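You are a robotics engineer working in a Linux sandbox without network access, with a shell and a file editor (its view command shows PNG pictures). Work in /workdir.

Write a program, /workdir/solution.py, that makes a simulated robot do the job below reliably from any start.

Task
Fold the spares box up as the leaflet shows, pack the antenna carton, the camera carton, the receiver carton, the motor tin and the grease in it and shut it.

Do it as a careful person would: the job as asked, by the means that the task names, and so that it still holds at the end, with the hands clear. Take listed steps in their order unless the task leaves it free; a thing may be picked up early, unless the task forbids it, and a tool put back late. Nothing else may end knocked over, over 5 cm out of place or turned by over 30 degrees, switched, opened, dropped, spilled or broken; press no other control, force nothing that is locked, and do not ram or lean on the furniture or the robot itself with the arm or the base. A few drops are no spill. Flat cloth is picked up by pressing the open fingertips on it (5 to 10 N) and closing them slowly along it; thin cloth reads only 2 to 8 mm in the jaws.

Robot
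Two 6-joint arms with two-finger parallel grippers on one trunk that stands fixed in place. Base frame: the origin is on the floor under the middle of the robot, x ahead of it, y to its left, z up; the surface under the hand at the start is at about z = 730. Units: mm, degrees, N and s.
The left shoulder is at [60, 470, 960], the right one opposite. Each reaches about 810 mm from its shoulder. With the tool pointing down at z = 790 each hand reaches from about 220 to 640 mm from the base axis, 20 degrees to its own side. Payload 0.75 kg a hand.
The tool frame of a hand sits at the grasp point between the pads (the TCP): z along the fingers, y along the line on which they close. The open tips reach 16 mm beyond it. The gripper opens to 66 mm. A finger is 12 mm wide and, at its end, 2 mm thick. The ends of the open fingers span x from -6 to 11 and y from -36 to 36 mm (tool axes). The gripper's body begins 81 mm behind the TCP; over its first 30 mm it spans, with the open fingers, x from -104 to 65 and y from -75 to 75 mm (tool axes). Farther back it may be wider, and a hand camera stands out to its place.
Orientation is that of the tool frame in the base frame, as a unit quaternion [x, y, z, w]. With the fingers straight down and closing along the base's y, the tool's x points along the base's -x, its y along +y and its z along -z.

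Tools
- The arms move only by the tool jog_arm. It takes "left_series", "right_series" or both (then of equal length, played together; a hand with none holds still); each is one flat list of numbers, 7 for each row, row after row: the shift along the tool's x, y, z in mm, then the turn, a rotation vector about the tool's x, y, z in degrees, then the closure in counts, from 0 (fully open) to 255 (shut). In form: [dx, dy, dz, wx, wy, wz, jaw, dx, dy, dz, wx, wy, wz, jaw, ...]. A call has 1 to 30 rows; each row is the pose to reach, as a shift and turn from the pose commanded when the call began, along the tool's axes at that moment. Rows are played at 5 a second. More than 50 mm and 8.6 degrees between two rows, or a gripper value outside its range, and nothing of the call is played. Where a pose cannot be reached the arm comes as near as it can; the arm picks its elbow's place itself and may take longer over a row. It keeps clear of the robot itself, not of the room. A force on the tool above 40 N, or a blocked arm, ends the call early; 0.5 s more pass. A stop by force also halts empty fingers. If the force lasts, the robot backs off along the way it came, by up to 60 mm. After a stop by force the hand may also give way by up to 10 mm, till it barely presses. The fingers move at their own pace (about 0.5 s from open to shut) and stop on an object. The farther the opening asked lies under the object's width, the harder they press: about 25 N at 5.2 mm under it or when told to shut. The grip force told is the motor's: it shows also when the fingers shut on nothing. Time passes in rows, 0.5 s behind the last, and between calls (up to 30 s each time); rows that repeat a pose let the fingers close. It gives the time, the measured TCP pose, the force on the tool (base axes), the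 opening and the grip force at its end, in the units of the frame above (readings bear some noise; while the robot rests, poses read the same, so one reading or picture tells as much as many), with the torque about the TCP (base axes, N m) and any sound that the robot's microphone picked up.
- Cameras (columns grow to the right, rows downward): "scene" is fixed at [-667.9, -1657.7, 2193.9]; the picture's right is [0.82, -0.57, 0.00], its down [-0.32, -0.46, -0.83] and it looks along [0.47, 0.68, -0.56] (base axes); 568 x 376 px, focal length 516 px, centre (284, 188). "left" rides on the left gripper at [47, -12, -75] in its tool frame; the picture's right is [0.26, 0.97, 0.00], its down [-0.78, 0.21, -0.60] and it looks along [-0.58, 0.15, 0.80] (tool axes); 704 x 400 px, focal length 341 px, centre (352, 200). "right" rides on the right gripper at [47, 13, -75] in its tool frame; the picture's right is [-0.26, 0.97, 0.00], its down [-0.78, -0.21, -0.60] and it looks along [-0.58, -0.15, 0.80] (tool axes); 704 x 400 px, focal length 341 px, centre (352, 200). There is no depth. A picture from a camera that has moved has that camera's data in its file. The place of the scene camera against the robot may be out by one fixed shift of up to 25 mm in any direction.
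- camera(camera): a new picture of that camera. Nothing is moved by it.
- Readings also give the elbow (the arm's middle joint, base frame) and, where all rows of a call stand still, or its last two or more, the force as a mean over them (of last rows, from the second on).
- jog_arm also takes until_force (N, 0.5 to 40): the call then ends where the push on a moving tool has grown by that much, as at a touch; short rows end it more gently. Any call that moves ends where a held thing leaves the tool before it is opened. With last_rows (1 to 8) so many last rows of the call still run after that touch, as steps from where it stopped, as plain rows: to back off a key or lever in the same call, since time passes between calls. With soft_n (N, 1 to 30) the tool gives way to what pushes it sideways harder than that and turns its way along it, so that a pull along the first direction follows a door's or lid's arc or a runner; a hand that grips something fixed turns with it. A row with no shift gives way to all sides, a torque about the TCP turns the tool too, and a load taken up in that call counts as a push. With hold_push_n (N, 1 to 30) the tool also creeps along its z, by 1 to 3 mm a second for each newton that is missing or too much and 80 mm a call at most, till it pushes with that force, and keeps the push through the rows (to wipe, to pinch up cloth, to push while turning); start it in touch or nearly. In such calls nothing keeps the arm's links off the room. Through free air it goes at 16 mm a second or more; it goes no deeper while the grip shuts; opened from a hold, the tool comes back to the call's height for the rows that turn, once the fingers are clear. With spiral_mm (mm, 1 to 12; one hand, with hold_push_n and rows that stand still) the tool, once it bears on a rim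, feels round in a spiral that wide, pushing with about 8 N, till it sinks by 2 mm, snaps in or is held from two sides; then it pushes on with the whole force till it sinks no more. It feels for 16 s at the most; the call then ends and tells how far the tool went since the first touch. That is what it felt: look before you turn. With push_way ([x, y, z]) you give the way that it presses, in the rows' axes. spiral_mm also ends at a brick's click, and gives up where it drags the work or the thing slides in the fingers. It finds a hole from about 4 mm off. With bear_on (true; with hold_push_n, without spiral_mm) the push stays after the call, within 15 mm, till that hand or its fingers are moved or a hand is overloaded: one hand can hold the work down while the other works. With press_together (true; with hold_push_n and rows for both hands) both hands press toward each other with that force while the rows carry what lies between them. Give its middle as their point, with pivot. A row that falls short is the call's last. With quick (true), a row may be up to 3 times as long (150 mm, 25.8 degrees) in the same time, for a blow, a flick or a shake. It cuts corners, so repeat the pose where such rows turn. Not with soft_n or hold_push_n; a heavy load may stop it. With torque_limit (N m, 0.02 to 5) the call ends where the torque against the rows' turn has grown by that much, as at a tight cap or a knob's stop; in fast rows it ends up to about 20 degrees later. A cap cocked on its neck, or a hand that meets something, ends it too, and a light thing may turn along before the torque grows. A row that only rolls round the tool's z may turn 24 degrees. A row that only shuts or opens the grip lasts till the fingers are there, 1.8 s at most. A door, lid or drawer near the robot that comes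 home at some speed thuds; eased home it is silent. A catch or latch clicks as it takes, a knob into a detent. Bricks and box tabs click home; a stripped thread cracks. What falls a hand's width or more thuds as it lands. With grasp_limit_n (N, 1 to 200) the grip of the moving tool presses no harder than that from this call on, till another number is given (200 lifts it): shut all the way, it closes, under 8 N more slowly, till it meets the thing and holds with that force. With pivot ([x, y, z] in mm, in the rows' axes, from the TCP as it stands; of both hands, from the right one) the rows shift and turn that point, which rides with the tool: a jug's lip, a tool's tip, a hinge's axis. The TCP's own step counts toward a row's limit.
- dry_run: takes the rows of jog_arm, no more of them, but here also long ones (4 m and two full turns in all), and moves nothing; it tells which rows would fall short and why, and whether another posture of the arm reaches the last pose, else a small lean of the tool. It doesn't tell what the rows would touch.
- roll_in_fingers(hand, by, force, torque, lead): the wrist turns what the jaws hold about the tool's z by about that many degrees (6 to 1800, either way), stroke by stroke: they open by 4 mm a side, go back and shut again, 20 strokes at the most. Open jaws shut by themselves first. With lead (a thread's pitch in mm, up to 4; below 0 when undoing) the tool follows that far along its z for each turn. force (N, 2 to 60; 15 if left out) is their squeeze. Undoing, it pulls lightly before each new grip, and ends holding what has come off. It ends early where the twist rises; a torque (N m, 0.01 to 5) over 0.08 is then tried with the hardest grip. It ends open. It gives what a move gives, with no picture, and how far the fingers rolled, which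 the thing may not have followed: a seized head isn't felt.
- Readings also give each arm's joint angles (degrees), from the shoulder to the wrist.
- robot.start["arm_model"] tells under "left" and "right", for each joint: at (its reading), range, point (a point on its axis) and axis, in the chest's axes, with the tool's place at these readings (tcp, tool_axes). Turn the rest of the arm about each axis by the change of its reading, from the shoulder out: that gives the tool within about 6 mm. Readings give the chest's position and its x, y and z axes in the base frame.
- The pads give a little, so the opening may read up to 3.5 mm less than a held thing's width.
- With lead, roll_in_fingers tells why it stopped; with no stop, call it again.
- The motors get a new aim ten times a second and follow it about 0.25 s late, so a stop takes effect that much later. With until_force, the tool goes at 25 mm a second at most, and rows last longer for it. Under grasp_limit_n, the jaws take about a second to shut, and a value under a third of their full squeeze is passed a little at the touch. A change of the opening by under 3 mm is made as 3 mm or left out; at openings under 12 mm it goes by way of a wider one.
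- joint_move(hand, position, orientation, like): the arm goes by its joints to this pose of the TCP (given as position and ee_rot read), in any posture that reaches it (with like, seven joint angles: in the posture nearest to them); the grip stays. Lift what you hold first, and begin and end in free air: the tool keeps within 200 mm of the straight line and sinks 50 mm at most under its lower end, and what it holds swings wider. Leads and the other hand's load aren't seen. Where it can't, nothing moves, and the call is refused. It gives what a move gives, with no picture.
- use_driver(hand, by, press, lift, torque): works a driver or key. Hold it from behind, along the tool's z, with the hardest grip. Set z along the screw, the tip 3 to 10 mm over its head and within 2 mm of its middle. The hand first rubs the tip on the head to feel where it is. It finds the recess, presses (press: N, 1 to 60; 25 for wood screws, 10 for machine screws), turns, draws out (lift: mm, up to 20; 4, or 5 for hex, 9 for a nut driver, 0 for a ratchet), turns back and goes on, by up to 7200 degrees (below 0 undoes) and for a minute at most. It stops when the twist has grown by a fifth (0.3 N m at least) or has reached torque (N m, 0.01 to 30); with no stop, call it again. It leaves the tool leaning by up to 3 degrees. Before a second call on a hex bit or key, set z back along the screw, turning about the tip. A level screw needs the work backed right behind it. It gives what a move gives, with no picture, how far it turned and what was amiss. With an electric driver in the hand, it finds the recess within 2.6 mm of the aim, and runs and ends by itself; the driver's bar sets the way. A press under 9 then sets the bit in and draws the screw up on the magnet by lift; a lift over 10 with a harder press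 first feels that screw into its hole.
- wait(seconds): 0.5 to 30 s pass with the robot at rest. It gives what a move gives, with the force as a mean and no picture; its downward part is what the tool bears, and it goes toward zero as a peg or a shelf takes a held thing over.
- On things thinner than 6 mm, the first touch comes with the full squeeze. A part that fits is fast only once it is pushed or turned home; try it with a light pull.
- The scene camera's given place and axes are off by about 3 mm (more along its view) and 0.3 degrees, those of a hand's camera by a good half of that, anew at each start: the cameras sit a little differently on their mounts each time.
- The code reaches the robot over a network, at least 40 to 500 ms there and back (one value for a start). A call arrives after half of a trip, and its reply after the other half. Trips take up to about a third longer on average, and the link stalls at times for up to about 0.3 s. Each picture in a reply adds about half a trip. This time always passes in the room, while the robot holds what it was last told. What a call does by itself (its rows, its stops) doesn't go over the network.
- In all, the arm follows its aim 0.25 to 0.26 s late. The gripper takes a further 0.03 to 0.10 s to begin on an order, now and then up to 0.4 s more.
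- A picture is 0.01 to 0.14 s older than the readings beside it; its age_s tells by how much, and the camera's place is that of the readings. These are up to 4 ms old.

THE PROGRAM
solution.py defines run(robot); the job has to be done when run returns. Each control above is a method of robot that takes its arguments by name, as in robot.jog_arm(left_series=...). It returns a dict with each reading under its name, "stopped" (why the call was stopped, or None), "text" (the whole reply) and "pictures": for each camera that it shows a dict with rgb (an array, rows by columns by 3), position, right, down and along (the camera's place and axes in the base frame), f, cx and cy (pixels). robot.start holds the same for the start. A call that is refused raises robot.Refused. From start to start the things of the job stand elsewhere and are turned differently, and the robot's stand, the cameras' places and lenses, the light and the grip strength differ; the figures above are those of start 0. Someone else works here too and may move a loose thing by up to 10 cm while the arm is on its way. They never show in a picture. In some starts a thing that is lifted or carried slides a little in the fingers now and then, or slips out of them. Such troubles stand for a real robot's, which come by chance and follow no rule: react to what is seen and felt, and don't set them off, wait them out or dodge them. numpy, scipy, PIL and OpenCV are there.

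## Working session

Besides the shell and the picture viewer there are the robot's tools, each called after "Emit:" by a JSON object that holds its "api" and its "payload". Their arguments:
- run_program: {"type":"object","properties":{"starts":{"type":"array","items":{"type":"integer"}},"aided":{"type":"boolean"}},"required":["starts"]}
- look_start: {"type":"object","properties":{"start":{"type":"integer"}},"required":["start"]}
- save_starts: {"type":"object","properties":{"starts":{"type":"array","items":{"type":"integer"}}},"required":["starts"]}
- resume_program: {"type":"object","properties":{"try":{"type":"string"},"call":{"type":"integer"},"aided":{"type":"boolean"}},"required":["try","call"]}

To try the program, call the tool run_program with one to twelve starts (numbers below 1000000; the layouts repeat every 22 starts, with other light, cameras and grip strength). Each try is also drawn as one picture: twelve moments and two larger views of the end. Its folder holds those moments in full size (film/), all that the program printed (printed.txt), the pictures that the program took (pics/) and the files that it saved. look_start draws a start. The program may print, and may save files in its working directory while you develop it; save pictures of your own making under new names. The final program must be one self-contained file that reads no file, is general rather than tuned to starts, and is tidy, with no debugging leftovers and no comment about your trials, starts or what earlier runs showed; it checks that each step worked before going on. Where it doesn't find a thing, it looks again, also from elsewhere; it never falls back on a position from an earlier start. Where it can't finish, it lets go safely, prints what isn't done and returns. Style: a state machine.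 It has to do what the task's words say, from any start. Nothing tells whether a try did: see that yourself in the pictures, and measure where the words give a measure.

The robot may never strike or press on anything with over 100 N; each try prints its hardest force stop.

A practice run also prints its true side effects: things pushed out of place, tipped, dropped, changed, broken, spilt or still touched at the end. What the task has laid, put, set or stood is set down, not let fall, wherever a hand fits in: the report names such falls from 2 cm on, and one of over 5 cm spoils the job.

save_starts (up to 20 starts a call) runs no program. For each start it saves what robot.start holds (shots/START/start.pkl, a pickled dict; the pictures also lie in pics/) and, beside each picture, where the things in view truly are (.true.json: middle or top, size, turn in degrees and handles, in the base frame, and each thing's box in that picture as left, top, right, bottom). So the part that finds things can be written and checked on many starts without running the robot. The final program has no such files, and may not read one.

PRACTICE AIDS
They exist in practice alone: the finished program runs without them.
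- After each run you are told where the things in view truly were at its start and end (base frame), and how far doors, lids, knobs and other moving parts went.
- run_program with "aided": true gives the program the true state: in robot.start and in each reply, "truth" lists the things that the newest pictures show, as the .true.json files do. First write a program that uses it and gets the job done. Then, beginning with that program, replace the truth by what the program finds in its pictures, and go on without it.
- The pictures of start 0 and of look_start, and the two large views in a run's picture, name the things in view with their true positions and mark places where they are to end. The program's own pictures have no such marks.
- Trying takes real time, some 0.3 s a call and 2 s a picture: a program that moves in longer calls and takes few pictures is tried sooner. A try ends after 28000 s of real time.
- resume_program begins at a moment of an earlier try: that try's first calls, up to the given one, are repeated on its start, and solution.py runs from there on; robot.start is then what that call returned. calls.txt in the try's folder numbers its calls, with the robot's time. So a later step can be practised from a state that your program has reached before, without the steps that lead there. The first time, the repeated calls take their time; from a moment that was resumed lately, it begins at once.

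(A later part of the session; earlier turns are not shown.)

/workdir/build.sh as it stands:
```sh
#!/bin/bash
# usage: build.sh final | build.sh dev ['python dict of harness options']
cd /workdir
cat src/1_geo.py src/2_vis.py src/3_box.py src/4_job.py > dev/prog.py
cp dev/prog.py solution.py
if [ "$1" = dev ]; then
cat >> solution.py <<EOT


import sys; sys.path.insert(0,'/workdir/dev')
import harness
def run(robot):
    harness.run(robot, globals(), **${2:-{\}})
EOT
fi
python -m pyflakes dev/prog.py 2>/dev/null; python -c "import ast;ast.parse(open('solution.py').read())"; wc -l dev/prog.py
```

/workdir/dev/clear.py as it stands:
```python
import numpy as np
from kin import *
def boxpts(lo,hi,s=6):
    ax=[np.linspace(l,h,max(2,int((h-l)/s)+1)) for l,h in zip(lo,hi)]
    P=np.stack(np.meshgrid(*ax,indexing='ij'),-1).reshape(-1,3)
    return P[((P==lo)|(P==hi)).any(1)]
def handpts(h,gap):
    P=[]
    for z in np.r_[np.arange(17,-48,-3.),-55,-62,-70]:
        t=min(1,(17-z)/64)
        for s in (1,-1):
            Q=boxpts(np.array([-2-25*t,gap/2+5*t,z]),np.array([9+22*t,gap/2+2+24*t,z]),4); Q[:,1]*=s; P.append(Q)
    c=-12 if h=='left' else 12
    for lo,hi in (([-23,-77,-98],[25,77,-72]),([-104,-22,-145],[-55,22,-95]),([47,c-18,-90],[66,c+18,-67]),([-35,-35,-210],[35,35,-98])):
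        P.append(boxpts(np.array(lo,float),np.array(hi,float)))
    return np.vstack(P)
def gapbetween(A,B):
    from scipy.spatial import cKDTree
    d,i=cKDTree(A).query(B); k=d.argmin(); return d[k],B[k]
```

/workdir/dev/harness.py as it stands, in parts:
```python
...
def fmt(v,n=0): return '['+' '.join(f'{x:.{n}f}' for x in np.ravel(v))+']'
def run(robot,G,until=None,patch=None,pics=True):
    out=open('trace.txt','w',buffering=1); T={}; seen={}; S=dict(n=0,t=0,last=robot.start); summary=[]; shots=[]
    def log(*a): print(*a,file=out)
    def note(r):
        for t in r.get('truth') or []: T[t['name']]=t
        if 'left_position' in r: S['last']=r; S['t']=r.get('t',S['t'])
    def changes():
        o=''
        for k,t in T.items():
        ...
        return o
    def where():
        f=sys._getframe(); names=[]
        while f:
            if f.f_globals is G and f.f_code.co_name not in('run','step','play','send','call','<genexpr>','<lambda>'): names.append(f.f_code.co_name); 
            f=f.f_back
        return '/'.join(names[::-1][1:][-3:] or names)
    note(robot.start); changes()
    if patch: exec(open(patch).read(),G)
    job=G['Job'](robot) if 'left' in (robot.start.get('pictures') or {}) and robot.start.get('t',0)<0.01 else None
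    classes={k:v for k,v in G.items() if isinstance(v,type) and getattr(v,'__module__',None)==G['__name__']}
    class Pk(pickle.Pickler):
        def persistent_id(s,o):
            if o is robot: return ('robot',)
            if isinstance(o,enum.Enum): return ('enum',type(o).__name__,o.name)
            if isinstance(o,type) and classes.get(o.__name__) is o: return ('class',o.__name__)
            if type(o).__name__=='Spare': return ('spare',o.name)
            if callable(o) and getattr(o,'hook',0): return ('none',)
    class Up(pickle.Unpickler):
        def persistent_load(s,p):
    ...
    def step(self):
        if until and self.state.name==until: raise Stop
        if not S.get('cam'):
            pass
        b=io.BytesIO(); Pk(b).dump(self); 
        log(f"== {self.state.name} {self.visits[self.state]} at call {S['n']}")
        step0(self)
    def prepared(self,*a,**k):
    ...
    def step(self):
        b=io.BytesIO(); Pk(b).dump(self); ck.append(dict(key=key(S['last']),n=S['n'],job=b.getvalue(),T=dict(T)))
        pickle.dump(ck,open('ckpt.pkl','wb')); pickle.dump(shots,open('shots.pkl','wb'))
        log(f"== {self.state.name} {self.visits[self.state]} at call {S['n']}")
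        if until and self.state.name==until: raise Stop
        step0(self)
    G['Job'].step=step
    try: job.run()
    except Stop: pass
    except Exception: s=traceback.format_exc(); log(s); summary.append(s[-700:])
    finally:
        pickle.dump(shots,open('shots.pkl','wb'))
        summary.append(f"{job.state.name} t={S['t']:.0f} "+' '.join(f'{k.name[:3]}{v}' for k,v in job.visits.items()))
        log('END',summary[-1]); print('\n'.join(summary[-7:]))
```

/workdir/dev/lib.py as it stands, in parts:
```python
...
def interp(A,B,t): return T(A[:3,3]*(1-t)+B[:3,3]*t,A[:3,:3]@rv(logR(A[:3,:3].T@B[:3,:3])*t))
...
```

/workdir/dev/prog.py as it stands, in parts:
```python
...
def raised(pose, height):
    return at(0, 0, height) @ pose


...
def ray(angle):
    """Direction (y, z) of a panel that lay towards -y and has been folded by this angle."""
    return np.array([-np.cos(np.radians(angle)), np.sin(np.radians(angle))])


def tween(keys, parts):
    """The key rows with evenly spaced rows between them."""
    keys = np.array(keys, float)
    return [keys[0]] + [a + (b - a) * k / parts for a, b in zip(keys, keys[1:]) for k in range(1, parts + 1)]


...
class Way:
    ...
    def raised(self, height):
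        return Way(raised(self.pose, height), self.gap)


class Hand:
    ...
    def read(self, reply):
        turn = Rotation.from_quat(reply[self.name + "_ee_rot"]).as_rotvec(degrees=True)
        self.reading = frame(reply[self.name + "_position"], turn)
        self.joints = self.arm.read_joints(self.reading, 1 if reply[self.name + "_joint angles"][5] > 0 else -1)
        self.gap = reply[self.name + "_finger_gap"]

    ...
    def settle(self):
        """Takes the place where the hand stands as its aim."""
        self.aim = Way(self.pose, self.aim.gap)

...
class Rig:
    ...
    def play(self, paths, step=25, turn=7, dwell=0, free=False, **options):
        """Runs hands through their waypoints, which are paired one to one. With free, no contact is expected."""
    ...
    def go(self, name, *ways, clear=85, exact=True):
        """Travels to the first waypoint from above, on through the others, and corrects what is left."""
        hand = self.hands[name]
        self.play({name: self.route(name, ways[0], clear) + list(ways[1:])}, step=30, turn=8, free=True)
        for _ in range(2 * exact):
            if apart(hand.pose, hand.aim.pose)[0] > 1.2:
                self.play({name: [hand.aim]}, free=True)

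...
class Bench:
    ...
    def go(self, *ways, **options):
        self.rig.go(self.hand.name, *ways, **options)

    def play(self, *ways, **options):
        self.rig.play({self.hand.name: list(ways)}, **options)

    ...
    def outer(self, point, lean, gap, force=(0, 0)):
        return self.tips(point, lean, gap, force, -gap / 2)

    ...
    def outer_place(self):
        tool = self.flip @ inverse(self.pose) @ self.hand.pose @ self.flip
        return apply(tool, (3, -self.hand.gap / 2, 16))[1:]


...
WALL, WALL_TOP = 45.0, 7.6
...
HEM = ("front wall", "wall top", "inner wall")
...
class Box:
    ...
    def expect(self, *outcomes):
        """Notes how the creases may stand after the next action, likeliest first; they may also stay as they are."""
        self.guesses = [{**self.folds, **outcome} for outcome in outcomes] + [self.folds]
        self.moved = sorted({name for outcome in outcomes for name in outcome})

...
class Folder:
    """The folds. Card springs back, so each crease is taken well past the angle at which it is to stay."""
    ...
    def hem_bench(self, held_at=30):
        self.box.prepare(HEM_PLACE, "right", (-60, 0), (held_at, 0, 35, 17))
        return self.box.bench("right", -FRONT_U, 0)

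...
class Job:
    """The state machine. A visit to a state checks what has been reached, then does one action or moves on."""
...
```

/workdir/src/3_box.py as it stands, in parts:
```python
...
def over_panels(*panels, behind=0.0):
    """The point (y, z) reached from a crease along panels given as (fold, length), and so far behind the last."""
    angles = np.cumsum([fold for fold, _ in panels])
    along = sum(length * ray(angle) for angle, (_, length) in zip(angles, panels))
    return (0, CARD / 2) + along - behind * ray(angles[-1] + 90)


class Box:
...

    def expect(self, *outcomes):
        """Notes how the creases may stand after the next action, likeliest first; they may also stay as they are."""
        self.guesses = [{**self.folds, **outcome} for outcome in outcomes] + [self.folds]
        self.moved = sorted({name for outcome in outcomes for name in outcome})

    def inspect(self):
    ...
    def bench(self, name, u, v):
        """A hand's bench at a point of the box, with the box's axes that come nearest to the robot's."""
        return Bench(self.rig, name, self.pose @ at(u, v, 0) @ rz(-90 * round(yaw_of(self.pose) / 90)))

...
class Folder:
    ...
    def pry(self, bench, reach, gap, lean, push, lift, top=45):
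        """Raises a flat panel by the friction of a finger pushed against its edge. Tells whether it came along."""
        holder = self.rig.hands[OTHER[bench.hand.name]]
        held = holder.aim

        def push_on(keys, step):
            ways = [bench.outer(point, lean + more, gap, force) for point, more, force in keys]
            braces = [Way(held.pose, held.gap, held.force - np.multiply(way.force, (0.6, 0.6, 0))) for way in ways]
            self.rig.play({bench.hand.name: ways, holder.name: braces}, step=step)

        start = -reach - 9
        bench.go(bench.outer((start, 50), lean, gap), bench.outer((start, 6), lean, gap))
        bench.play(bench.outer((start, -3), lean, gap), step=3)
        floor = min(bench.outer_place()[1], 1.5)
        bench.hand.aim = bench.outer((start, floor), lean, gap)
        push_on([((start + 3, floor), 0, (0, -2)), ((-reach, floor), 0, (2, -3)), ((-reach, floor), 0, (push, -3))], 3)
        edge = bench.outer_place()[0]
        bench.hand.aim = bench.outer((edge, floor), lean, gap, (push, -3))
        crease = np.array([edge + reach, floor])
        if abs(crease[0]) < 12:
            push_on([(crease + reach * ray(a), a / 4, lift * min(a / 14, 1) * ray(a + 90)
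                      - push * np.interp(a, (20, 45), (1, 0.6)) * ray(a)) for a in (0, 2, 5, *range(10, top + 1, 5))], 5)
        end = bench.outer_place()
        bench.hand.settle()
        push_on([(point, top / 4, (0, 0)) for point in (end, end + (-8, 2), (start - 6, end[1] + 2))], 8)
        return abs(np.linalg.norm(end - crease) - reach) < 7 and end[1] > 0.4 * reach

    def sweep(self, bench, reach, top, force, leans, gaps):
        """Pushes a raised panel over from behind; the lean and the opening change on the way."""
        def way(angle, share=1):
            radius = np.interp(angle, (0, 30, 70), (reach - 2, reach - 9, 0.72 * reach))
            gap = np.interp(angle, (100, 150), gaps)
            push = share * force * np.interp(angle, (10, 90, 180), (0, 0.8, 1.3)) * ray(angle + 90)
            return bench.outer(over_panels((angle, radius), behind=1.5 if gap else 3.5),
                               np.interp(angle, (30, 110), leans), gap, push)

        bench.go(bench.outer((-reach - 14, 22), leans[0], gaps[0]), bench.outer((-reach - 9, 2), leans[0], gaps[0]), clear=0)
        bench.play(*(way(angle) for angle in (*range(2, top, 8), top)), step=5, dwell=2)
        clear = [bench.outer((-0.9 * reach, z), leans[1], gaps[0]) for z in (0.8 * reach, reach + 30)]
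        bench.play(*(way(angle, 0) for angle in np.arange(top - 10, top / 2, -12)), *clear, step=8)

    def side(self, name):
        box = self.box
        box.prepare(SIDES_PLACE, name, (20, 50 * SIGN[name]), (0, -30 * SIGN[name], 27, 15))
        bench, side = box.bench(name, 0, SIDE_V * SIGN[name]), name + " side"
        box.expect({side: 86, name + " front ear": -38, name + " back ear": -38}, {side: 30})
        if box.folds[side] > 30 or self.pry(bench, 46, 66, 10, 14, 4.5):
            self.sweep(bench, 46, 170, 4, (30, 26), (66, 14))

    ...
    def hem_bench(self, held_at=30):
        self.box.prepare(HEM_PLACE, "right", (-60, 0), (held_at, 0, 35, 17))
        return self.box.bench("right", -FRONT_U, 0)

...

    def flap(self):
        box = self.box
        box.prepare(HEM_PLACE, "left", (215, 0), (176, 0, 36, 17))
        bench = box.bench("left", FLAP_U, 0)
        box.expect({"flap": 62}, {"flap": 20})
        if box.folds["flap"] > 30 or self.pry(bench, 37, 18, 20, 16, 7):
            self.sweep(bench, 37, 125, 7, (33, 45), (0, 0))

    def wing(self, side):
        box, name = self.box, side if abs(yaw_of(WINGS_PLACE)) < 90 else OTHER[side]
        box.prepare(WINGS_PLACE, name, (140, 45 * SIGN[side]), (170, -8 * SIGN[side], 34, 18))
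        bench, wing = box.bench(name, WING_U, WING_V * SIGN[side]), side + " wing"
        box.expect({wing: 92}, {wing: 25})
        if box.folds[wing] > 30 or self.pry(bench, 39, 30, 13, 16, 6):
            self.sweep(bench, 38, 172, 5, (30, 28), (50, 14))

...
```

```bash
cd /workdir && sed -n '/#7[0-9] /,/#90 /p' runs/054_start8/trace.txt | cut -c1-170 | head -40; tail -5 runs/054_start0/calls.txt; tail -4 runs/054_start0/trace.txt
```

```text
#70 171s park/move |R e=[-0.5 -1.8 -0.8] F=[0 -0 2] g=34.8 grease=[424 -299 742]@-122
#71 174s park/move |R e=[1.7 -0.0 0.6] F=[-0 0 -6] g=41.9 grease=[424 -299 740]@-121
#72 176s move/locate/look |R e=[0.4 1.9 1.0] F=[-8 -4 -0] g=65.9
  #73 grease [426 -305 730] err=[2.5 -6.0] 0
== CLEAR 2 at call 73
#74 179s take/rest/go |R e=[-0.5 -0.4 0.4] F=[6 3 1] g=65.9
#75 181s move/take/go |L e=[-0.8 1.0 -1.1] F=[-2 1 2] g=65.9
  #76 receiver carton [479 265 730] err=[8.8 -3.7] 0
#77 184s move/take/go |L e=[3.4 1.8 -0.5] F=[2 -0 2] g=50.5 receiver=[500 243 739]@-140
#78 185s move/take/go |L e=[-1.5 -1.6 -2.1] F=[8 -3 -5] g=50.5 receiver=[516 228 739]@-141
#79 186s move/take/go |L e=[-1.1 -0.1 -0.6] F=[5 -2 -5] g=50.5
#80 187s park/move/take |L e=[1.0 0.5 2.2] F=[-2 1 4] g=50.5
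#81 189s park/move/take |L e=[1.3 1.0 1.2] F=[-2 1 2] g=28.6
PRINT Trouble while trying to make room for folding: the receiver carton is not well in the fingers
#82 190s let_go/put_back |L e=[0.6 0.3 -0.1] F=[-1 -1 2] g=46.4
#83 193s let_go |L e=[1.4 0.1 0.2] F=[-0 -1 -5] g=46.4
#84 195s let_go/rest/go |L e=[-0.6 1.4 3.3] F=[8 -3 -1] g=46.4
== CLEAR 3 at call 84
#85 198s move/take/go |L e=[0.3 -0.8 -3.6] F=[2 0 3] g=65.9
  #86 receiver carton NOT SEEN
#87 202s take/locate/look |L e=[0.2 -1.2 1.8] F=[-10 4 -0] g=65.9
  #88 receiver carton [524 224 730] err=[8.4 -3.9] -1
#89 205s move/take/go |L e=[0.2 1.6 -0.8] F=[2 -0 3] g=65.9
  #90 receiver carton [524 224 730] err=[8.5 -3.6] 0
149 324.3 s jog_arm
150 325.4 s jog_arm
151 329.6 s jog_arm
152 332.2 s jog_arm
153 332.3 s camera
#152 332s inspect/look |L e=[-0.0 1.3 0.9] F=[-7 11 -1] g=65.8
  #153 fit n=228 share=0.89 0.2s err=[5.3 1.7 0.6] LS:84/84 LFE:-38/-38 LBE:-39/-38
== EARS 0 at call 153
END EARS t=332 CAL1 CLE4 SID3
```

```bash
cd /workdir && python - <<'E'
import re
p='src/3_box.py'; s=open(p).read()
old=s[s.index("        floor = min(bench.outer_place()[1], 1.5)"):s.index("    def sweep(")]
new='''        bench.pose = raised(bench.pose, np.clip(bench.outer_place()[1], -3, 2.5))
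        bench.hand.aim = bench.outer((start, 0), lean, gap)
        push_on([((start + 3, 0), 0, (0, -2)), ((-reach, 0), 0, (2, -3)), ((-reach, 0), 0, (push, -3))], 3)
        edge = bench.outer_place()[0]
        bench.hand.aim = bench.outer((edge, 0), lean, gap, (push, -3))
        crease = np.array([edge + reach, 0])
        under = crease[0] > 10
        if not under:
            push_on([(crease + reach * ray(a), a / 4, lift * min(a / 14, 1) * ray(a + 90)
                      - push * np.interp(a, (20, 45), (1, 0.6)) * ray(a)) for a in (0, 2, 5, *range(10, top + 1, 5))], 5)
        end, lean = bench.outer_place(), lean + (0 if under else top / 4)
        bench.hand.settle()
        push_on([(point, 0, (0, 0)) for point in (end, end + (-8, 2), (start - 6, end[1] + 2))], 8)
        return under or (abs(np.linalg.norm(end - crease) - reach) < 7 and end[1] > 0.4 * reach)

'''
s=s.replace(old,new)
s=s.replace('''            return bench.outer(over_panels((angle, radius), behind=1.5 if gap else 3.5),
                               np.interp(angle, (30, 110), leans), gap, push)

        bench.go(bench.outer((-reach - 14, 22), leans[0], gaps[0]), bench.outer((-reach - 9, 2), leans[0], gaps[0]), clear=0)
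''','''            y, z = over_panels((angle, radius), behind=1.5 if gap else 3.5)
            return bench.outer((y, max(z, 4)), np.interp(angle, (30, 110), leans), gap, push)

        bench.go(bench.outer((-reach - 14, 22), leans[0], gaps[0]), bench.outer((-reach - 9, 4), leans[0], gaps[0]), clear=0)
''')
s=s.replace('box.folds[side] > 30 or self.pry','box.folds[side] > 55 or self.pry').replace('box.folds[wing] > 30 or self.pry','box.folds[wing] > 55 or self.pry').replace('if box.folds["flap"] > 30 or self.pry','if self.pry')
open(p,'w').write(s)
E
./build.sh dev "dict(until='PACK')"
```

```text
1612 dev/prog.py
```

Emit:
{"api": "resume_program", "payload": {"try": "054_start0", "call": 153, "aided": true}}

```text
start 0: the program ran to its end; ended at 1719 s after 716 calls; force stops 1, the hardest at 40 N; side effects: none; picture: runs/055_start0/film.png
truly, at the start (base frame, mm): spares box middle [375.0, 87.0, 731.0], turned -68.0 degrees; antenna carton middle [629.0, -168.0, 740.0], turned -55.0 degrees; spares box inside top [377.0, 87.0, 733.0], turned -68.0 degrees; camera carton middle [567.0, 302.0, 740.0], turned 47.0 degrees; receiver carton middle [573.0, 422.0, 739.0], turned 50.0 degrees; motor tin middle [317.0, -136.0, 741.0], turned 135.0 degrees; grease middle [564.0, -16.0, 740.0], turned 156.0 degrees; spares box left back ear middle [413.0, 219.0, 731.0], turned to 0.0 degrees (shut 90.0, open 0.0); spares box left side middle [335.0, 188.0, 731.0], turned to 0.0 degrees (shut 90.0, open 0.0); spares box left lid wing middle [494.0, 239.0, 731.0], turned to 0.0 degrees (shut 90.0, open 0.0); spares box left front ear middle [255.0, 156.0, 731.0], turned to -0.0 degrees (shut 90.0, open 0.0); spares box back wall middle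 [454.0, 118.0, 731.0], turned to -0.0 degrees (shut 90.0, open 0.0); spares box lid middle [527.0, 147.0, 731.0], turned to -0.0 degrees (shut 90.0, open 0.0); spares box front wall middle [297.0, 56.0, 731.0], turned to -0.0 degrees (shut 90.0, open 0.0); spares box lid flap middle [597.0, 174.0, 731.0], turned to 0.0 degrees (shut 90.0, open 0.0); spares box wall top middle [273.0, 46.0, 731.0], turned to -0.0 degrees (shut 90.0, open 0.0)
truly, at the end (base frame, mm): spares box middle [328.0, -58.0, 732.0], turned -2.0 degrees; antenna carton middle [503.0, -448.0, 740.0], turned -54.0 degrees; camera carton middle [567.0, 302.0, 740.0], turned 47.0 degrees; receiver carton middle [573.0, 422.0, 739.0], turned 50.0 degrees; motor tin middle [508.0, -338.0, 741.0], turned 135.0 degrees; grease middle [334.0, -467.0, 740.0], turned 157.0 degrees; race tray middle [368.0, -330.0, 742.0], turned -90.0 degrees; spares box inner wall middle [325.0, -162.0, 768.0], turned to 49.5 degrees (shut 90.0, open 0.0); spares box wall top middle [324.0, -166.0, 744.0], turned to 42.2 degrees (shut 90.0, open 0.0); spares box lid flap middle [337.0, 179.0, 731.0], turned to 0.0 degrees (shut 90.0, open 0.0); spares box front wall middle [325.0, -142.0, 736.0], turned to 12.7 degrees (shut 90.0, open 0.0); spares box right front ear middle [396.0, -124.0, 763.0], turned to 79.8 degrees (shut 90.0, open 0.0); spares box left front ear middle [264.0, -119.0, 758.0], turned to 79.7 degrees (shut 90.0, open 0.0); spares box lid middle [334.0, 105.0, 732.0], turned to -0.1 degrees (shut 90.0, open 0.0); spares box left lid wing middle [236.0, 111.0, 732.0], turned to 0.0 degrees (shut 90.0, open 0.0); spares box right lid wing middle [433.0, 104.0, 732.0], turned to -0.0 degrees (shut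 90.0, open 0.0)
truly, parts that move: spares box left back ear turns from 90 (shut) to 0 (open) degrees: 0 at the start, -78.8 to 172 on the way, 90 at the end; spares box left side turns from 90 (shut) to 0 (open) degrees: 0 at the start, -0.1 to 161.2 on the way, 80.9 at the end; spares box left lid wing turns from 90 (shut) to 0 (open) degrees: 0 at the start, 0 to 0.1 on the way, 0 at the end; spares box left front ear turns from 90 (shut) to 0 (open) degrees: -0 at the start, -78.8 to 150.8 on the way, 79.7 at the end; spares box back wall turns from 90 (shut) to 0 (open) degrees: -0 at the start, -0.2 to 0.6 on the way, 0.1 at the end; spares box lid turns from 90 (shut) to 0 (open) degrees: -0 at the start, -0.6 to 0.1 on the way, -0.1 at the end; spares box front wall turns from 90 (shut) to 0 (open) degrees: -0 at the start, -0.1 to 89.3 on the way, 12.7 at the end; spares box lid flap turns from 90 (shut) to 0 (open) degrees: 0 at the start, 0 to 0 on the way, 0 at the end
#299 Trouble while trying to fold and lock the front wall: stopped in row 8 (right hand): the force on the tool passed its limit at 40 N (the readings are 
#865 Not done: fold and lock the front wall; crease the lid's flap; crease the lid's wings; pack the spares; shut the lid
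HEM t=1719 EAR7 HEM18
```

```bash
cd /workdir && sed -n '1,/#305 /p' runs/055_start0/trace.txt | sed 's/prepare\///' | grep -v "go/go" | cut -c1-170
```

```text
resumed /workdir/runs/054_start0/ckpt.pkl 153
== EARS 0 at call 153
#157 339s ear |L e=[0.9 -1.0 0.8] F=[-8 9 5] g=2.1 LBE=-36
#158 345s ear |L e=[3.0 -0.5 0.4] F=[6 -6 -1] g=2.1 LBE=152
#159 348s ear |L e=[0.9 1.9 0.1] F=[-7 8 2] g=1.8 LBE=85
#160 350s ear |L e=[-0.3 0.3 -1.7] F=[1 -2 -5] g=20.0 LBE=80
== EARS 1 at call 160
#161 354s inspect/look |L e=[0.4 -0.1 -0.0] F=[-6 9 -2] g=66.0
  #162 fit n=202 share=0.93 0.1s err=[4.9 2.3 0.3] LBE:82/80
#167 368s flatten_back_ear |L e=[1.2 3.9 -5.3] F=[-7 10 0] g=6.4 LS=87 LBE=172
#168 370s flatten_back_ear |L e=[2.0 -1.7 -1.8] F=[-1 -1 -5] g=30.4 LS=82 LBE=91
== EARS 2 at call 168
#169 377s inspect/look |L e=[7.8 1.5 -2.0] F=[-6 11 -2] g=62.8
#170 378s inspect/look |L e=[1.3 -1.2 1.3] F=[-5 8 -1] g=65.8
  #171 fit n=201 share=0.89 0.1s err=[5.2 2.1 0.3] LBE:97/91
#175 391s ear |L e=[1.2 -0.9 0.4] F=[-2 7 5] g=2.1 LFE=-36
#176 397s ear |L e=[-3.7 -1.8 0.0] F=[4 -5 -1] g=2.1 LS=85 LFE=151
#177 400s ear |L e=[0.1 1.2 -1.3] F=[4 -4 0] g=2.1 LS=86 LFE=86
#178 402s ear |L e=[-0.4 -0.8 -2.6] F=[0 1 -4] g=20.0 LS=85 LFE=80
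== EARS 3 at call 178
#179 406s inspect/look |L e=[-0.8 -1.4 -1.4] F=[-5 11 -1] g=66.0
  #180 fit n=183 share=0.94 0.1s err=[5.2 1.5 0.4] LFE:80/80 LBE:98/91
#181 410s let_go/rest/go |L e=[-0.1 -0.5 -0.6] F=[6 -3 -1] g=66.0 box=[320 -1 731]@0
#182 411s bring/let_go/rest |R e=[-0.9 -1.0 -2.4] F=[6 6 -5] g=0.0
#183 414s let_go/rest/go |R e=[-2.1 -0.6 1.3] F=[4 3 -1] g=0.0
#184 421s bring/carry/go |L e=[-0.9 -0.8 22.3] F=[2 -1 2] g=36.8
#185 422s bring/carry/go |L e=[-0.8 -0.4 2.0] F=[0 -1 3] g=36.8
#186 423s bring/carry/go |L e=[1.2 1.0 -0.5] F=[-5 7 2] g=36.8
#187 423s bring/carry/go |L e=[0.8 -0.9 0.4] F=[-4 5 1] g=36.8
#188 426s bring/carry |L e=[-0.4 -0.1 -2.6] F=[2 -2 7] g=2.1 box=[319 -3 731]@0 LS=90
#189 428s bring/carry |L e=[3.5 1.2 -2.3] F=[5 -5 -5] g=1.8 box=[314 -2 732]@0
#190 430s bring/carry |L e=[-0.2 2.3 -4.8] F=[0 0 -4] g=29.9 box=[312 -3 732]@0 LS=85
#191 437s bring/rest/go |L e=[-0.5 -0.4 -2.2] F=[7 -3 -1] g=29.9
#192 438s bring/rest/go |L e=[-0.5 -0.2 -2.1] F=[6 -3 -1] g=29.9
#193 441s bring/inspect/look |R e=[-0.6 1.1 0.4] F=[-4 -7 -0] g=66.0
  #194 fit n=267 share=0.95 0.0s err=[4.2 2.4 -0.0] LBE:98/91
#195 444s let_go/rest/go |R e=[-0.9 0.7 -1.0] F=[6 3 0] g=66.0
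#197 450s ear/prepare |L e=[1.1 -2.3 1.0] F=[-3 7 32] g=0.0 box=[313 -5 731]@0
#198 453s inspect/look |R e=[-1.1 -1.9 -1.4] F=[-4 -9 -1] g=66.0
  #199 fit n=234 share=0.93 0.0s err=[3.9 2.6 -0.1] LBE:98/91
#203 460s ear |R e=[2.7 0.9 3.7] F=[-4 -6 8] g=2.5 RBE=-34
#204 466s ear |R e=[1.4 -0.5 2.9] F=[4 6 -0] g=2.1 RS=85 RBE=155
#205 469s ear |R e=[1.5 -1.0 2.8] F=[-6 -10 2] g=1.8 RBE=84
#206 471s ear |R e=[0.7 -0.4 0.3] F=[1 2 -5] g=20.0 RS=84 RBE=81
== EARS 4 at call 206
#207 475s inspect/look |R e=[0.9 0.2 4.0] F=[-4 -8 -1] g=65.8
  #208 fit n=207 share=0.95 0.1s err=[4.3 2.5 0.2] LBE:98/91 RBE:86/81
#213 489s flatten_back_ear |R e=[1.9 -4.4 -4.8] F=[-3 -7 0] g=6.2 RS=87 RBE=172
#214 491s flatten_back_ear |R e=[-0.3 0.4 1.0] F=[-0 -0 -4] g=30.1 RS=83 RBE=91
== EARS 5 at call 214
#215 498s inspect/look |R e=[5.3 -2.5 -0.4] F=[-6 -8 -1] g=62.1
#216 499s inspect/look |R e=[-0.8 1.3 3.1] F=[-5 -8 -1] g=65.1
  #217 fit n=199 share=0.95 0.1s err=[4.7 2.0 0.2] LBE:98/91 RBE:97/91
#222 512s ear |R e=[1.3 2.2 0.7] F=[0 -4 8] g=2.1 RFE=-34
#223 518s ear |R e=[-5.3 1.1 -0.0] F=[2 3 -1] g=2.3 RS=85 RFE=150
#224 520s ear |R e=[-0.3 -3.3 -1.0] F=[3 4 0] g=1.8 RFE=86
#225 523s ear |R e=[-1.2 -0.4 -0.4] F=[-1 0 -5] g=20.0 RFE=80
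== EARS 6 at call 225
#226 527s inspect/look |R e=[-1.2 0.4 1.2] F=[-4 -7 -1] g=66.0
  #227 fit n=190 share=0.95 0.1s err=[4.2 3.0 0.1] RFE:80/80 LBE:98/91 RBE:98/91
== HEM 0 at call 227
#228 531s let_go/rest/go |R e=[-2.3 0.1 -1.0] F=[7 3 0] g=66.0
#229 532s bring/let_go/rest |L e=[-1.1 -0.2 -3.5] F=[5 -7 -5] g=0.0
#230 535s let_go/rest/go |L e=[-0.9 -0.3 -0.6] F=[7 -3 -2] g=0.0
#231 538s bring/carry/go |R e=[-0.1 -0.2 -0.9] F=[1 1 3] g=36.3
#232 541s bring/carry |R e=[-1.4 -1.9 -3.2] F=[-4 -6 2] g=2.1 RS=90
#233 545s bring/carry |R e=[1.0 -0.8 1.4] F=[-7 -8 1] g=1.8 box=[327 -63 734]@89/1 RS=88
#234 547s bring/carry |R e=[0.1 -1.0 -3.7] F=[1 2 -4] g=29.9 box=[327 -63 731]@89 RS=85
#235 552s bring/inspect/look |R e=[0.7 0.6 -1.1] F=[5 8 -2] g=63.9
  #236 fit n=159 share=0.90 0.0s err=[4.0 -3.7 0.2] RFE:77/80 LBE:98/91 RBE:98/91
#237 555s let_go/rest/go |R e=[0.6 -0.5 3.5] F=[6 2 -0] g=63.9
#241 562s raise_front/hem_bench/prepare |L e=[1.7 -0.3 1.0] F=[-5 9 27] g=0.0
#242 564s inspect/look |R e=[-1.2 -0.8 -1.1] F=[-4 -8 -0] g=63.9
  #243 fit n=155 share=0.89 0.0s err=[3.4 -4.0 0.2] RFE:77/80 LBE:98/91 RBE:98/91
#247 570s raise_front/pry |R e=[1.3 1.4 3.1] F=[-9 -10 16] g=64.6
#248 572s raise_front/pry/push_on |L e=[2.0 -0.8 0.9] F=[0 9 27] g=0.0 |R e=[2.6 0.1 0.1] F=[-4 -15 9] g=66.0
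#249 576s raise_front/pry/push_on |L e=[2.1 -1.3 1.0] F=[-0 6 24] g=0.0 |R e=[-4.0 13.2 3.7] F=[1 2 -5] g=63.9 WT=4 IW=-2
#250 578s raise_front/pry/push_on |L e=[2.1 -1.3 1.0] F=[-2 3 24] g=0.0 |R e=[1.1 2.1 0.7] F=[6 4 -3] g=63.9
== HEM 1 at call 250
#251 581s inspect/look |R e=[2.4 1.2 0.1] F=[-4 -7 -1] g=63.9
  #252 fit n=149 share=0.90 0.1s err=[3.3 -4.1 0.2] LBE:98/91 RBE:98/91 FW:0/-0 WT:0/4
#256 586s raise_front/pry |R e=[-0.6 -2.0 2.8] F=[-8 -7 14] g=64.4
#257 588s raise_front/pry/push_on |L e=[2.1 -1.5 1.1] F=[-0 9 24] g=0.0 |R e=[-0.4 1.0 0.4] F=[-4 -13 3] g=65.8
#258 592s raise_front/pry/push_on |L e=[2.1 -1.6 1.0] F=[-1 7 23] g=0.0 |R e=[-2.7 6.3 2.8] F=[1 -1 -6] g=64.4 FW=31 WT=19 IW=10
#259 594s raise_front/pry/push_on |L e=[2.2 -1.6 1.0] F=[-3 4 24] g=0.0 |R e=[0.8 0.6 1.4] F=[5 4 -3] g=63.9 FW=9 WT=6 IW=-0
#263 604s raise_front/sweep |R e=[-0.2 -19.1 -2.9] F=[-4 -6 2] g=40.5 RS=81 FW=67 RFE=85 WT=14 IW=6 LFE=85
#264 606s raise_front/sweep |R e=[-0.5 -1.9 -0.2] F=[-2 -6 1] g=40.5 FW=82 RFE=88 WT=13 IW=5 LFE=88
#265 610s raise_front/sweep |R e=[-2.6 -0.7 -0.9] F=[1 1 -4] g=40.2 FW=40 RFE=80 WT=8 LS=81 IW=1
== HEM 2 at call 265
#266 613s inspect/look |R e=[-2.6 -1.4 -1.3] F=[-4 -6 0] g=66.0 LFE=80
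  #267 fit n=150 share=0.88 0.1s err=[3.3 -3.7 -0.0] LBE:98/91 RBE:98/91 FW:43/40 WT:0/8
#271 621s crease_wall_top |R e=[0.9 -1.2 -0.0] F=[-4 -4 6] g=2.3 FW=45 WT=1 IW=-2
#272 625s crease_wall_top |R e=[1.8 -1.0 5.7] F=[-4 -7 9] g=2.5 FW=21 WT=75 IW=7
#273 628s crease_wall_top |R e=[-3.5 -2.9 -2.2] F=[1 1 -4] g=20.2 FW=30 WT=37 IW=1
== HEM 3 at call 273
#274 630s inspect/look |R e=[-2.2 -3.4 -0.7] F=[-4 -6 -0] g=66.0
  #275 fit n=148 share=0.88 0.1s err=[2.9 -4.0 0.1] LBE:98/91 RBE:98/91 FW:28/30 WT:39/37 IW:2/1
#276 633s let_go/rest/go |R e=[1.1 2.0 1.3] F=[5 4 -0] g=66.0
#277 634s let_go/rest |L e=[-1.2 2.1 -1.8] F=[5 -7 -6] g=0.0
#278 638s let_go/rest/go |L e=[-1.1 0.7 2.4] F=[6 -2 -2] g=0.0
#282 645s lock_hem/hem_bench/prepare |L e=[0.8 -0.2 0.8] F=[-4 7 28] g=0.0 box=[328 -65 731]@89
#283 648s inspect/look |R e=[-0.4 0.7 0.1] F=[-4 -7 -3] g=66.0
  #284 fit n=154 share=0.92 0.0s err=[3.7 -4.3 0.1] LBE:98/91 RBE:98/91
#288 656s lock_hem |R e=[-0.6 2.3 2.2] F=[-3 -7 1] g=54.7 RS=79 FW=86 RFE=93 WT=50 IW=3 LFE=93
#289 659s lock_hem |R e=[-1.3 -0.3 3.2] F=[-8 -10 14] g=21.4 RS=90 FW=89 RFE=90 WT=97 IW=62 LFE=90
#290 660s lock_hem |R e=[-1.2 2.8 3.8] F=[-7 -7 7] g=21.2
#291 662s lock_hem |R e=[-1.0 0.8 3.0] F=[-7 -10 8] g=16.6 WT=80 IW=88
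#292 663s lock_hem |R e=[-0.6 4.7 2.7] F=[-4 -3 5] g=24.6 WT=81 IW=78
#293 664s lock_hem |R e=[-0.4 1.0 2.2] F=[-6 -7 6] g=16.1 RS=88 WT=76 IW=93
#294 666s lock_hem |R e=[-0.4 0.4 2.1] F=[-5 -7 8] g=15.4 WT=74 IW=96
#295 668s lock_hem |R e=[-1.6 0.5 -4.5] F=[0 -1 -0] g=15.9
#296 670s lock_hem |R e=[0.9 -0.4 -0.1] F=[1 1 -5] g=23.7 RS=85 FW=51 RFE=83 WT=52 IW=54 LFE=83
#297 672s lock_hem |R e=[-0.6 1.0 2.2] F=[1 1 6] g=0.0 FW=50 WT=56 IW=58
#298 675s lock_hem |R e=[-2.0 0.5 -0.2] F=[-0 1 -5] g=0.0 WT=52 IW=54
#299 677s lock_hem |R e=[-1.8 -1.9 33.6] F=[-2 -4 6] g=40.5 STOPPED stopped in row 8 (right hand): the force on the tool passed its limit at 40 N (t RS=91 FW=43 RFE=88 WT
PRINT Trouble while trying to fold and lock the front wall: stopped in row 8 (right hand): the force on the tool passed its limit at 40 N (the readings are from after the
#300 679s let_go |L e=[2.2 -1.4 5.0] F=[5 -7 -6] g=0.0 WT=73 IW=51
#301 681s let_go |R e=[2.1 4.6 7.1] F=[0 -0 -5] g=40.0 box=[330 -62 731]@89 FW=42 RFE=81 WT=52 IW=53 LFE=81
#302 683s let_go/rest/go |R e=[0.0 4.1 5.4] F=[5 3 -1] g=40.0 RS=85 LS=85
#303 687s let_go/rest/go |L e=[0.6 3.0 4.0] F=[7 -4 -1] g=0.0
== HEM 4 at call 303
#304 690s inspect/look |R e=[1.8 -2.3 2.8] F=[-4 -6 -1] g=66.0
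  #305 fit n=149 share=0.70 0.2s err=[0.9 -3.5 -0.1] RFE:78/81 LBE:98/91 RBE:98/91 FW:56/42 WT:41/52 IW:5/53
```

```bash
cd /workdir && sed -n '1,3p;118,122p' runs/055_start0/calls.txt; grep -n "^273 \|^120 " runs/055_start0/calls.txt; wc -l runs/055_start0/calls.txt
cat > dev/p_hem.py <<'E'
Job.VISITS = 1
def lock_hem(self):
    bench = self.hem_bench(46)
    front, top, inner = (self.box.folds[name] for name in HEM)
    def roll(front, top, inner, along, lean, gap, push, down, behind=2.5):
        point = over_panels((front, WALL), (top, WALL_TOP), (inner, along), behind=behind)
        return bench.inner(point, lean, gap, (push, -down))
    def clamp(y, z, lean, gap, push=0, down=0):
        return bench.inner((y, z), lean, gap, (push, -down))
    self.box.expect(dict(zip(HEM, (90, 90, 89))), dict(zip(HEM, (53, 56, 39))))
    self.rig.heard = ""
    bench.go(roll(front, top, inner, 26, 15, 54, 0, 0, 28).raised(60), roll(front, top, inner, 26, 15, 54, 0, 0, 28))
    keys = [(82, 55, 3, 26, 15, 54, 3, 0), (84, 75, 10, 26, 15, 54, 2, 5), (86, 80, 25, 27, 12, 52, 1, 8),
            (88, 82, 45, 30, 8, 46, 0, 6), (89, 85, 60, 35, 2, 36, 0, 3)]
    bench.play(*(roll(*key) for key in tween([(front, top, inner, 26, 15, 54, 0, 0), keys[0]], 5)), step=8)
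    bench.play(*(roll(*key) for key in tween(keys, 2)[1:]), step=8)
    bench.play(clamp(27, 8, -4, 30), clamp(27, 7, -7, 30), step=4)
    for y, lean, gap in ((22, -7, 22), (16, -5, 14), (10, -3, 6), (6, -1, 0), (6, 1, 0)):
        bench.play(*[clamp(y, 7, lean, gap, 0, 2)] * 2)
    bench.play(*[clamp(5, 7, -1, 0)] * 2)
    bench.play(*[clamp(5, 7, -3, 0)] * 2)
    bench.play(*[clamp(5, 7, -1, 0)] * 4, grasp_limit_n=9)
    bench.play(*[clamp(5, 7, -1, 0, 0, 16)] * 3, clamp(5, 7, -1, 0))
    bench.play(*[clamp(16, 8, 2, 24)] * 2, grasp_limit_n=200)
    bench.play(clamp(16, 62, 2, 24), step=8)
    bench.play(*[clamp(7, 62, 0, 0)] * 2, clamp(7, 53, 0, 0), step=5)
    bench.play(clamp(7, 49, 0, 0), *[clamp(7, 49, 0, 0, 0, 18)] * 2, clamp(7, 50, 0, 0), clamp(7, 70, 0, 0), step=5)
    return "click" in self.rig.heard
Folder.lock_hem = lock_hem
E
./build.sh dev "dict(patch='/workdir/dev/p_hem.py')"
cat > tr.sh <<'E'
#!/bin/bash
# tr.sh [run folder or latest] : compact trace
d=${1:-$(ls -d /workdir/runs/* | tail -1)}; [ -d "$d" ] || d=/workdir/runs/$d
sed 's/prepare\///; s/hem_bench\///' $d/trace.txt | grep -v -E "(go/go|rest/go|let_go/rest|inspect/look) \|[LR] e=[^|]* g=[0-9.]*$" | cut -c1-${W:-175}
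E
chmod +x tr.sh
```

```text
1 1.1 s joint_move
2 3.1 s joint_move
3 4.9 s jog_arm
118 260.5 s jog_arm
119 261.6 s jog_arm
120 263.2 s jog_arm
121 266.2 s jog_arm
122 267.9 s jog_arm
120:120 263.2 s jog_arm
273:273 627.5 s jog_arm
869 runs/055_start0/calls.txt
1612 dev/prog.py
```

Emit:
{"api": "resume_program", "payload": {"try": "055_start0", "call": 273, "aided": true}}

```text
start 0: the program ran to its end; ended at 689 s after 34 calls; force stops 0; side effects: none; picture: runs/056_start0/film.png
truly, at the start (base frame, mm): spares box middle [375.0, 87.0, 731.0], turned -68.0 degrees; antenna carton middle [629.0, -168.0, 740.0], turned -55.0 degrees; spares box inside top [377.0, 87.0, 733.0], turned -68.0 degrees; camera carton middle [567.0, 302.0, 740.0], turned 47.0 degrees; receiver carton middle [573.0, 422.0, 739.0], turned 50.0 degrees; motor tin middle [317.0, -136.0, 741.0], turned 135.0 degrees; grease middle [564.0, -16.0, 740.0], turned 156.0 degrees; spares box left back ear middle [413.0, 219.0, 731.0], turned to 0.0 degrees (shut 90.0, open 0.0); spares box left side middle [335.0, 188.0, 731.0], turned to 0.0 degrees (shut 90.0, open 0.0); spares box left lid wing middle [494.0, 239.0, 731.0], turned to 0.0 degrees (shut 90.0, open 0.0); spares box left front ear middle [255.0, 156.0, 731.0], turned to -0.0 degrees (shut 90.0, open 0.0); spares box back wall middle [454.0, 118.0, 731.0], turned to -0.0 degrees (shut 90.0, open 0.0); spares box lid middle [527.0, 147.0, 731.0], turned to -0.0 degrees (shut 90.0, open 0.0); spares box front wall middle [297.0, 56.0, 731.0], turned to -0.0 degrees (shut 90.0, open 0.0); spares box lid flap middle [597.0, 174.0, 731.0], turned to 0.0 degrees (shut 90.0, open 0.0); spares box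 wall top middle [273.0, 46.0, 731.0], turned to -0.0 degrees (shut 90.0, open 0.0)
truly, at the end (base frame, mm): spares box middle [328.0, -65.0, 731.0], turned -1.0 degrees; antenna carton middle [503.0, -448.0, 740.0], turned -54.0 degrees; camera carton middle [567.0, 302.0, 740.0], turned 47.0 degrees; receiver carton middle [573.0, 422.0, 739.0], turned 50.0 degrees; motor tin middle [508.0, -338.0, 741.0], turned 135.0 degrees; grease middle [334.0, -467.0, 740.0], turned 157.0 degrees; race tray middle [368.0, -330.0, 742.0], turned -90.0 degrees; spares box wall top middle [327.0, -123.0, 777.0], turned to 90.0 degrees (shut 90.0, open 0.0); spares box lid flap middle [331.0, 173.0, 732.0], turned to -0.0 degrees (shut 90.0, open 0.0); spares box front wall middle [327.0, -126.0, 754.0], turned to 89.3 degrees (shut 90.0, open 0.0); spares box inner wall middle [327.0, -119.0, 754.0], turned to 89.1 degrees (shut 90.0, open 0.0); spares box right front ear middle [385.0, -124.0, 754.0], turned to 89.6 degrees (shut 90.0, open 0.0); spares box left front ear middle [268.0, -122.0, 754.0], turned to 89.6 degrees (shut 90.0, open 0.0); spares box lid middle [330.0, 99.0, 732.0], turned to -0.1 degrees (shut 90.0, open 0.0); spares box left lid wing middle [232.0, 103.0, 732.0], turned to 0.0 degrees (shut 90.0, open 0.0); spares box right lid wing middle [429.0, 100.0, 732.0], turned to 0.0 degrees (shut 90.0, open 0.0)
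truly, parts that move: spares box left back ear turns from 90 (shut) to 0 (open) degrees: 0 at the start, -37.8 to 172 on the way, 90.8 at the end; spares box left side turns from 90 (shut) to 0 (open) degrees: 0 at the start, 0 to 90 on the way, 89.2 at the end; spares box left lid wing turns from 90 (shut) to 0 (open) degrees: 0 at the start, 0 to 0.1 on the way, 0 at the end; spares box left front ear turns from 90 (shut) to 0 (open) degrees: -0 at the start, -37.7 to 150.8 on the way, 89.6 at the end; spares box back wall turns from 90 (shut) to 0 (open) degrees: -0 at the start, -0.2 to 0.2 on the way, 0 at the end; spares box lid turns from 90 (shut) to 0 (open) degrees: -0 at the start, -0.1 to 0.1 on the way, -0.1 at the end; spares box front wall turns from 90 (shut) to 0 (open) degrees: -0 at the start, -0.1 to 90.5 on the way, 89.3 at the end; spares box lid flap turns from 90 (shut) to 0 (open) degrees: 0 at the start, 0 to 0 on the way, -0 at the end
#303 Not done: fold and lock the front wall; crease the lid's flap; crease the lid's wings; pack the spares; shut the lid
HEM t=689 HEM1
```

```bash
cd /workdir && ./tr.sh
```

```text
resumed /workdir/runs/055_start0/ckpt.pkl 273
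== HEM 0 at call 273
  #275 fit n=152 share=0.93 0.2s err=[2.7 -4.2 0.1] LBE:98/91 RBE:98/91 FW:28/30 WT:39/37 IW:2/1
#282 645s lock_hem/prepare |L e=[2.2 -0.8 1.1] F=[-1 2 22] g=0.0
  #284 fit n=152 share=0.88 0.0s err=[2.6 -4.5 0.0] LBE:98/91 RBE:98/91
#288 656s lock_hem |R e=[-0.1 2.6 2.7] F=[-4 -6 2] g=54.7 IW=4 WT=50 RS=79 LS=79 FW=86 LFE=93 RFE=92
#289 658s lock_hem |R e=[-0.2 3.5 2.1] F=[-4 -4 6] g=36.1 IW=38 WT=97 RS=90 LS=90 FW=88 LFE=90 RFE=90
#290 660s lock_hem |R e=[1.5 -0.9 3.8] F=[-6 -9 8] g=29.4 IW=56
#291 661s lock_hem |R e=[1.6 -0.8 4.1] F=[-1 -1 8] g=25.3 IW=61 WT=95 FW=90
#292 663s lock_hem |R e=[1.8 -0.9 5.2] F=[0 0 7] g=20.0 IW=82 WT=81 RS=89 LS=89
#293 664s lock_hem |R e=[1.8 -1.6 5.8] F=[0 -2 10] g=14.0 IW=101 WT=71
#294 666s lock_hem |R e=[1.8 -3.2 5.6] F=[1 -1 9] g=8.5 IW=108 WT=72
#295 666s lock_hem |R e=[1.9 -3.2 5.6] F=[2 1 8] g=8.5
#296 668s lock_hem |R e=[2.0 -2.1 5.4] F=[-8 -12 14] g=8.5 IW=106 WT=74
#297 668s lock_hem |R e=[2.0 -2.2 5.2] F=[-8 -11 12] g=8.5 IW=104 WT=77
#298 670s lock_hem |R e=[2.0 -1.9 4.8] F=[2 1 4] g=8.7
#299 672s lock_hem |R e=[1.9 -2.6 2.8] F=[3 0 -4] g=8.7 HEARD click, click IW=101 WT=80
#300 673s lock_hem |R e=[-1.4 -0.6 -1.0] F=[5 6 -4] g=23.7 IW=100 FW=89
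#301 675s lock_hem |R e=[0.5 1.2 1.3] F=[0 2 -4] g=23.7
#302 676s lock_hem |R e=[-0.1 -0.1 1.1] F=[2 2 3] g=0.0
#303 679s lock_hem |R e=[-0.7 1.9 0.9] F=[0 1 -4] g=0.0 IW=89 WT=90
PRINT Not done: fold and lock the front wall; crease the lid's flap; crease the lid's wings; pack the spares; shut the lid
#304 681s let_go |L e=[0.1 0.7 0.6] F=[4 -6 -6] g=0.0
#305 683s let_go |R e=[-0.5 -0.6 0.2] F=[0 1 -5] g=0.0
END HEM t=689 HEM1
```

```bash
cd /workdir
python - <<'E'
p='src/3_box.py'; s=open(p).read()
old=s[s.index("    def lock_hem(self):"):s.index("    def flap(self):")]
new='''    def roll_hem(self, bench):
        """Stands the front wall up and rolls the inner wall over the ears, till its tabs drag on the base."""
        def roll(front, top, inner, along, lean, gap, push, down, behind=2.5):
            point = over_panels((front, WALL), (top, WALL_TOP), (inner, along), behind=behind)
            return bench.inner(point, lean, gap, (push, -down))

        def shove(front, lean, behind=1.5):
            return bench.outer(over_panels((front, 38), behind=behind), lean, 46)

        start = [self.box.folds[name] for name in HEM]
        keys = [(*start, 26, 15, 54, 0, 0), (82, 55, 3, 26, 15, 54, 3, 0), (84, 75, 10, 26, 15, 54, 2, 5),
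                (86, 80, 25, 27, 12, 52, 1, 8), (88, 82, 45, 30, 8, 46, 0, 6), (89, 85, 60, 35, 2, 36, 0, 3)]
        if start[2] < 30:
            bench.go(roll(*keys[0], 28).raised(60), roll(*keys[0], 28))
            bench.play(*(roll(*key) for key in tween(keys[:2], 5) + tween(keys[1:], 2)[1:]), step=8)
        else:
            bench.go(shove(start[0], 45, 25).raised(60), shove(start[0], 45, 25))
            bench.play(*(shove(*key) for key in tween([(start[0], 45), (88, 25)], 5)),
                       *(roll(*key) for key in ((88, 60, 55, 30, 12, 42, 0, 0), *keys[-2:])), step=8)

    def lock_hem(self):
        """Squeezes the hem shut and presses its tabs into their slots. Tells whether they clicked."""
        bench = self.hem_bench(46)

        def clamp(y, z, lean, gap, down=0):
            return bench.inner((y, z), lean, gap, (0, -down))

        self.roll_hem(bench)
        self.box.expect(dict(zip(HEM, (90, 90, 89))), dict(zip(HEM, (50, 53, 52))), certain=True)
        self.rig.heard = ""
        for _ in range(2):
            # Rocking the hand one way lifts the tabs over the base, rocking it back sets them into the slots.
            bench.play(clamp(27, 8, -4, 30), clamp(27, 7, -7, 30), step=4, grasp_limit_n=200)
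            squeeze = ((22, -7, 22), (16, -5, 14), (10, -3, 6), (6, -1, 0), (6, 1, 0), (5, -1, 0), (5, -4, 0))
            for y, lean, gap in squeeze:
                bench.play(clamp(y, 7, lean, gap, 2), dwell=1)
            bench.play(clamp(5, 7, -2, 0), dwell=3, grasp_limit_n=9)
            bench.play(*[clamp(5, 7, -2, 0, 18)] * 3, clamp(5, 7, -2, 0))
            if "click" in self.rig.heard:
                break
        bench.play(*[clamp(16, 8, 2, 24)] * 2, clamp(16, 62, 2, 24), step=8, grasp_limit_n=200)
        if "click" in self.rig.heard or self.box.hold:
            bench.play(*[clamp(7, 62, 0, 0)] * 2, clamp(7, 53, 0, 0), step=5)
            bench.play(clamp(7, 49, 0, 0), *[clamp(7, 49, 0, 0, 18)] * 2, clamp(7, 50, 0, 0), clamp(7, 70, 0, 0), step=5)
        return "click" in self.rig.heard

'''
new=new.replace('''        if "click" in self.rig.heard or self.box.hold:
            bench.play(*[clamp(7, 62, 0, 0)] * 2, clamp(7, 53, 0, 0), step=5)
            bench.play(clamp(7, 49''','''        bench.play(*[clamp(7, 62, 0, 0)] * 2, clamp(7, 53, 0, 0), step=5)
        bench.play(clamp(7, 49''')
s=s.replace(old,new)
s=s.replace('''    def expect(self, *outcomes):
        """Notes how the creases may stand after the next action, likeliest first; they may also stay as they are."""
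        self.guesses = [{**self.folds, **outcome} for outcome in outcomes] + [self.folds]
        self.moved = sorted({name for outcome in outcomes for name in outcome})
''','''    def expect(self, *outcomes, certain=False):
        """Notes how the creases may stand next, likeliest first. Unless certain, they may also differ or stay as they are."""
        self.guesses = [{**self.folds, **outcome} for outcome in outcomes] + [self.folds] * (not certain)
        self.moved = () if certain else sorted({name for outcome in outcomes for name in outcome})
''')
s=s.replace('''        if start[2] < 30:
            bench.go(roll''','''        self.box.expect(dict(zip(HEM, (50, 53, 45))), dict(zip(HEM, (45, 50, 10))))
        if start[2] < 30:
            bench.go(roll''')
open(p,'w').write(s)
p='dev/harness.py'; s=open(p).read()
s=s.replace("def run(robot,G,until=None,patch=None,pics=True):","def run(robot,G,until=None,patch=None,pics=True,visits=None,troubles=None):")
s=s.replace("    if patch: exec(open(patch).read(),G)\n","    if patch: exec(open(patch).read(),G)\n    if visits: G['Job'].VISITS=visits\n    if troubles: G['Job'].TROUBLES=troubles\n")
s=s.replace("        log(f\"== {self.state.name} {self.visits[self.state]} at call {S['n']}\")\n        if until","        log(f\"== {self.state.name} {self.visits[self.state]} at call {S['n']}\")\n        if until")
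s=s.replace("    except Stop: pass","    except Stop: pass")
open(p,'w').write(s)
E
./build.sh dev "dict(visits=7,troubles=2)"; python dev/dry.py 0 2>&1 | tail -12
```

```text
1623 dev/prog.py
   grease           [ 498. -272.] -> [376.   2.] tool z [ 0. -0. -1.] yaw -84 -90 0.0s
   antenna carton   [ 522. -464.] -> [304.  10.] tool z [ 0. -0. -1.] yaw -55 0 0.0s
0 DONE {'CALIBRATE': 1, 'CLEAR': 4, 'SIDES': 3, 'EARS': 7, 'HEM': 4, 'FLAP': 2, 'WINGS': 3, 'PACK': 6, 'SHUT': 3} rows,calls,pics [3629, 324, 64] time 1114
    margin 5 clear/park/move/take
    margin 6 clear/park/move
    hh 11 ears/ear
    hh 12 ears/flatten_back_ear
    plate 7 ears/ear
    hh 12 hem/lock_hem/roll_hem
    hh 4 hem/lock_hem
    hh 14 wings/wing/sweep
    table 7 shut/shut/go/go
```

```bash
cd /workdir && sed -i 's/self.box.prepare(HEM_PLACE, "right", (-60, 0), (held_at, 0, 35, 17))/self.box.prepare(HEM_PLACE, "right", (-60, 0), (held_at, 0, 38, 17))/; s/self.hem_bench(46)/self.hem_bench(48)/' src/3_box.py && ./build.sh dev "dict(visits=7,troubles=2)"; python dev/dry.py 0 2>&1 | tail -7
```

```text
1623 dev/prog.py
    margin 6 clear/park/move
    hh 11 ears/ear
    hh 12 ears/flatten_back_ear
    plate 7 ears/ear
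    hh 9 hem/lock_hem
    hh 14 wings/wing/sweep
    table 7 shut/shut/go/go
```

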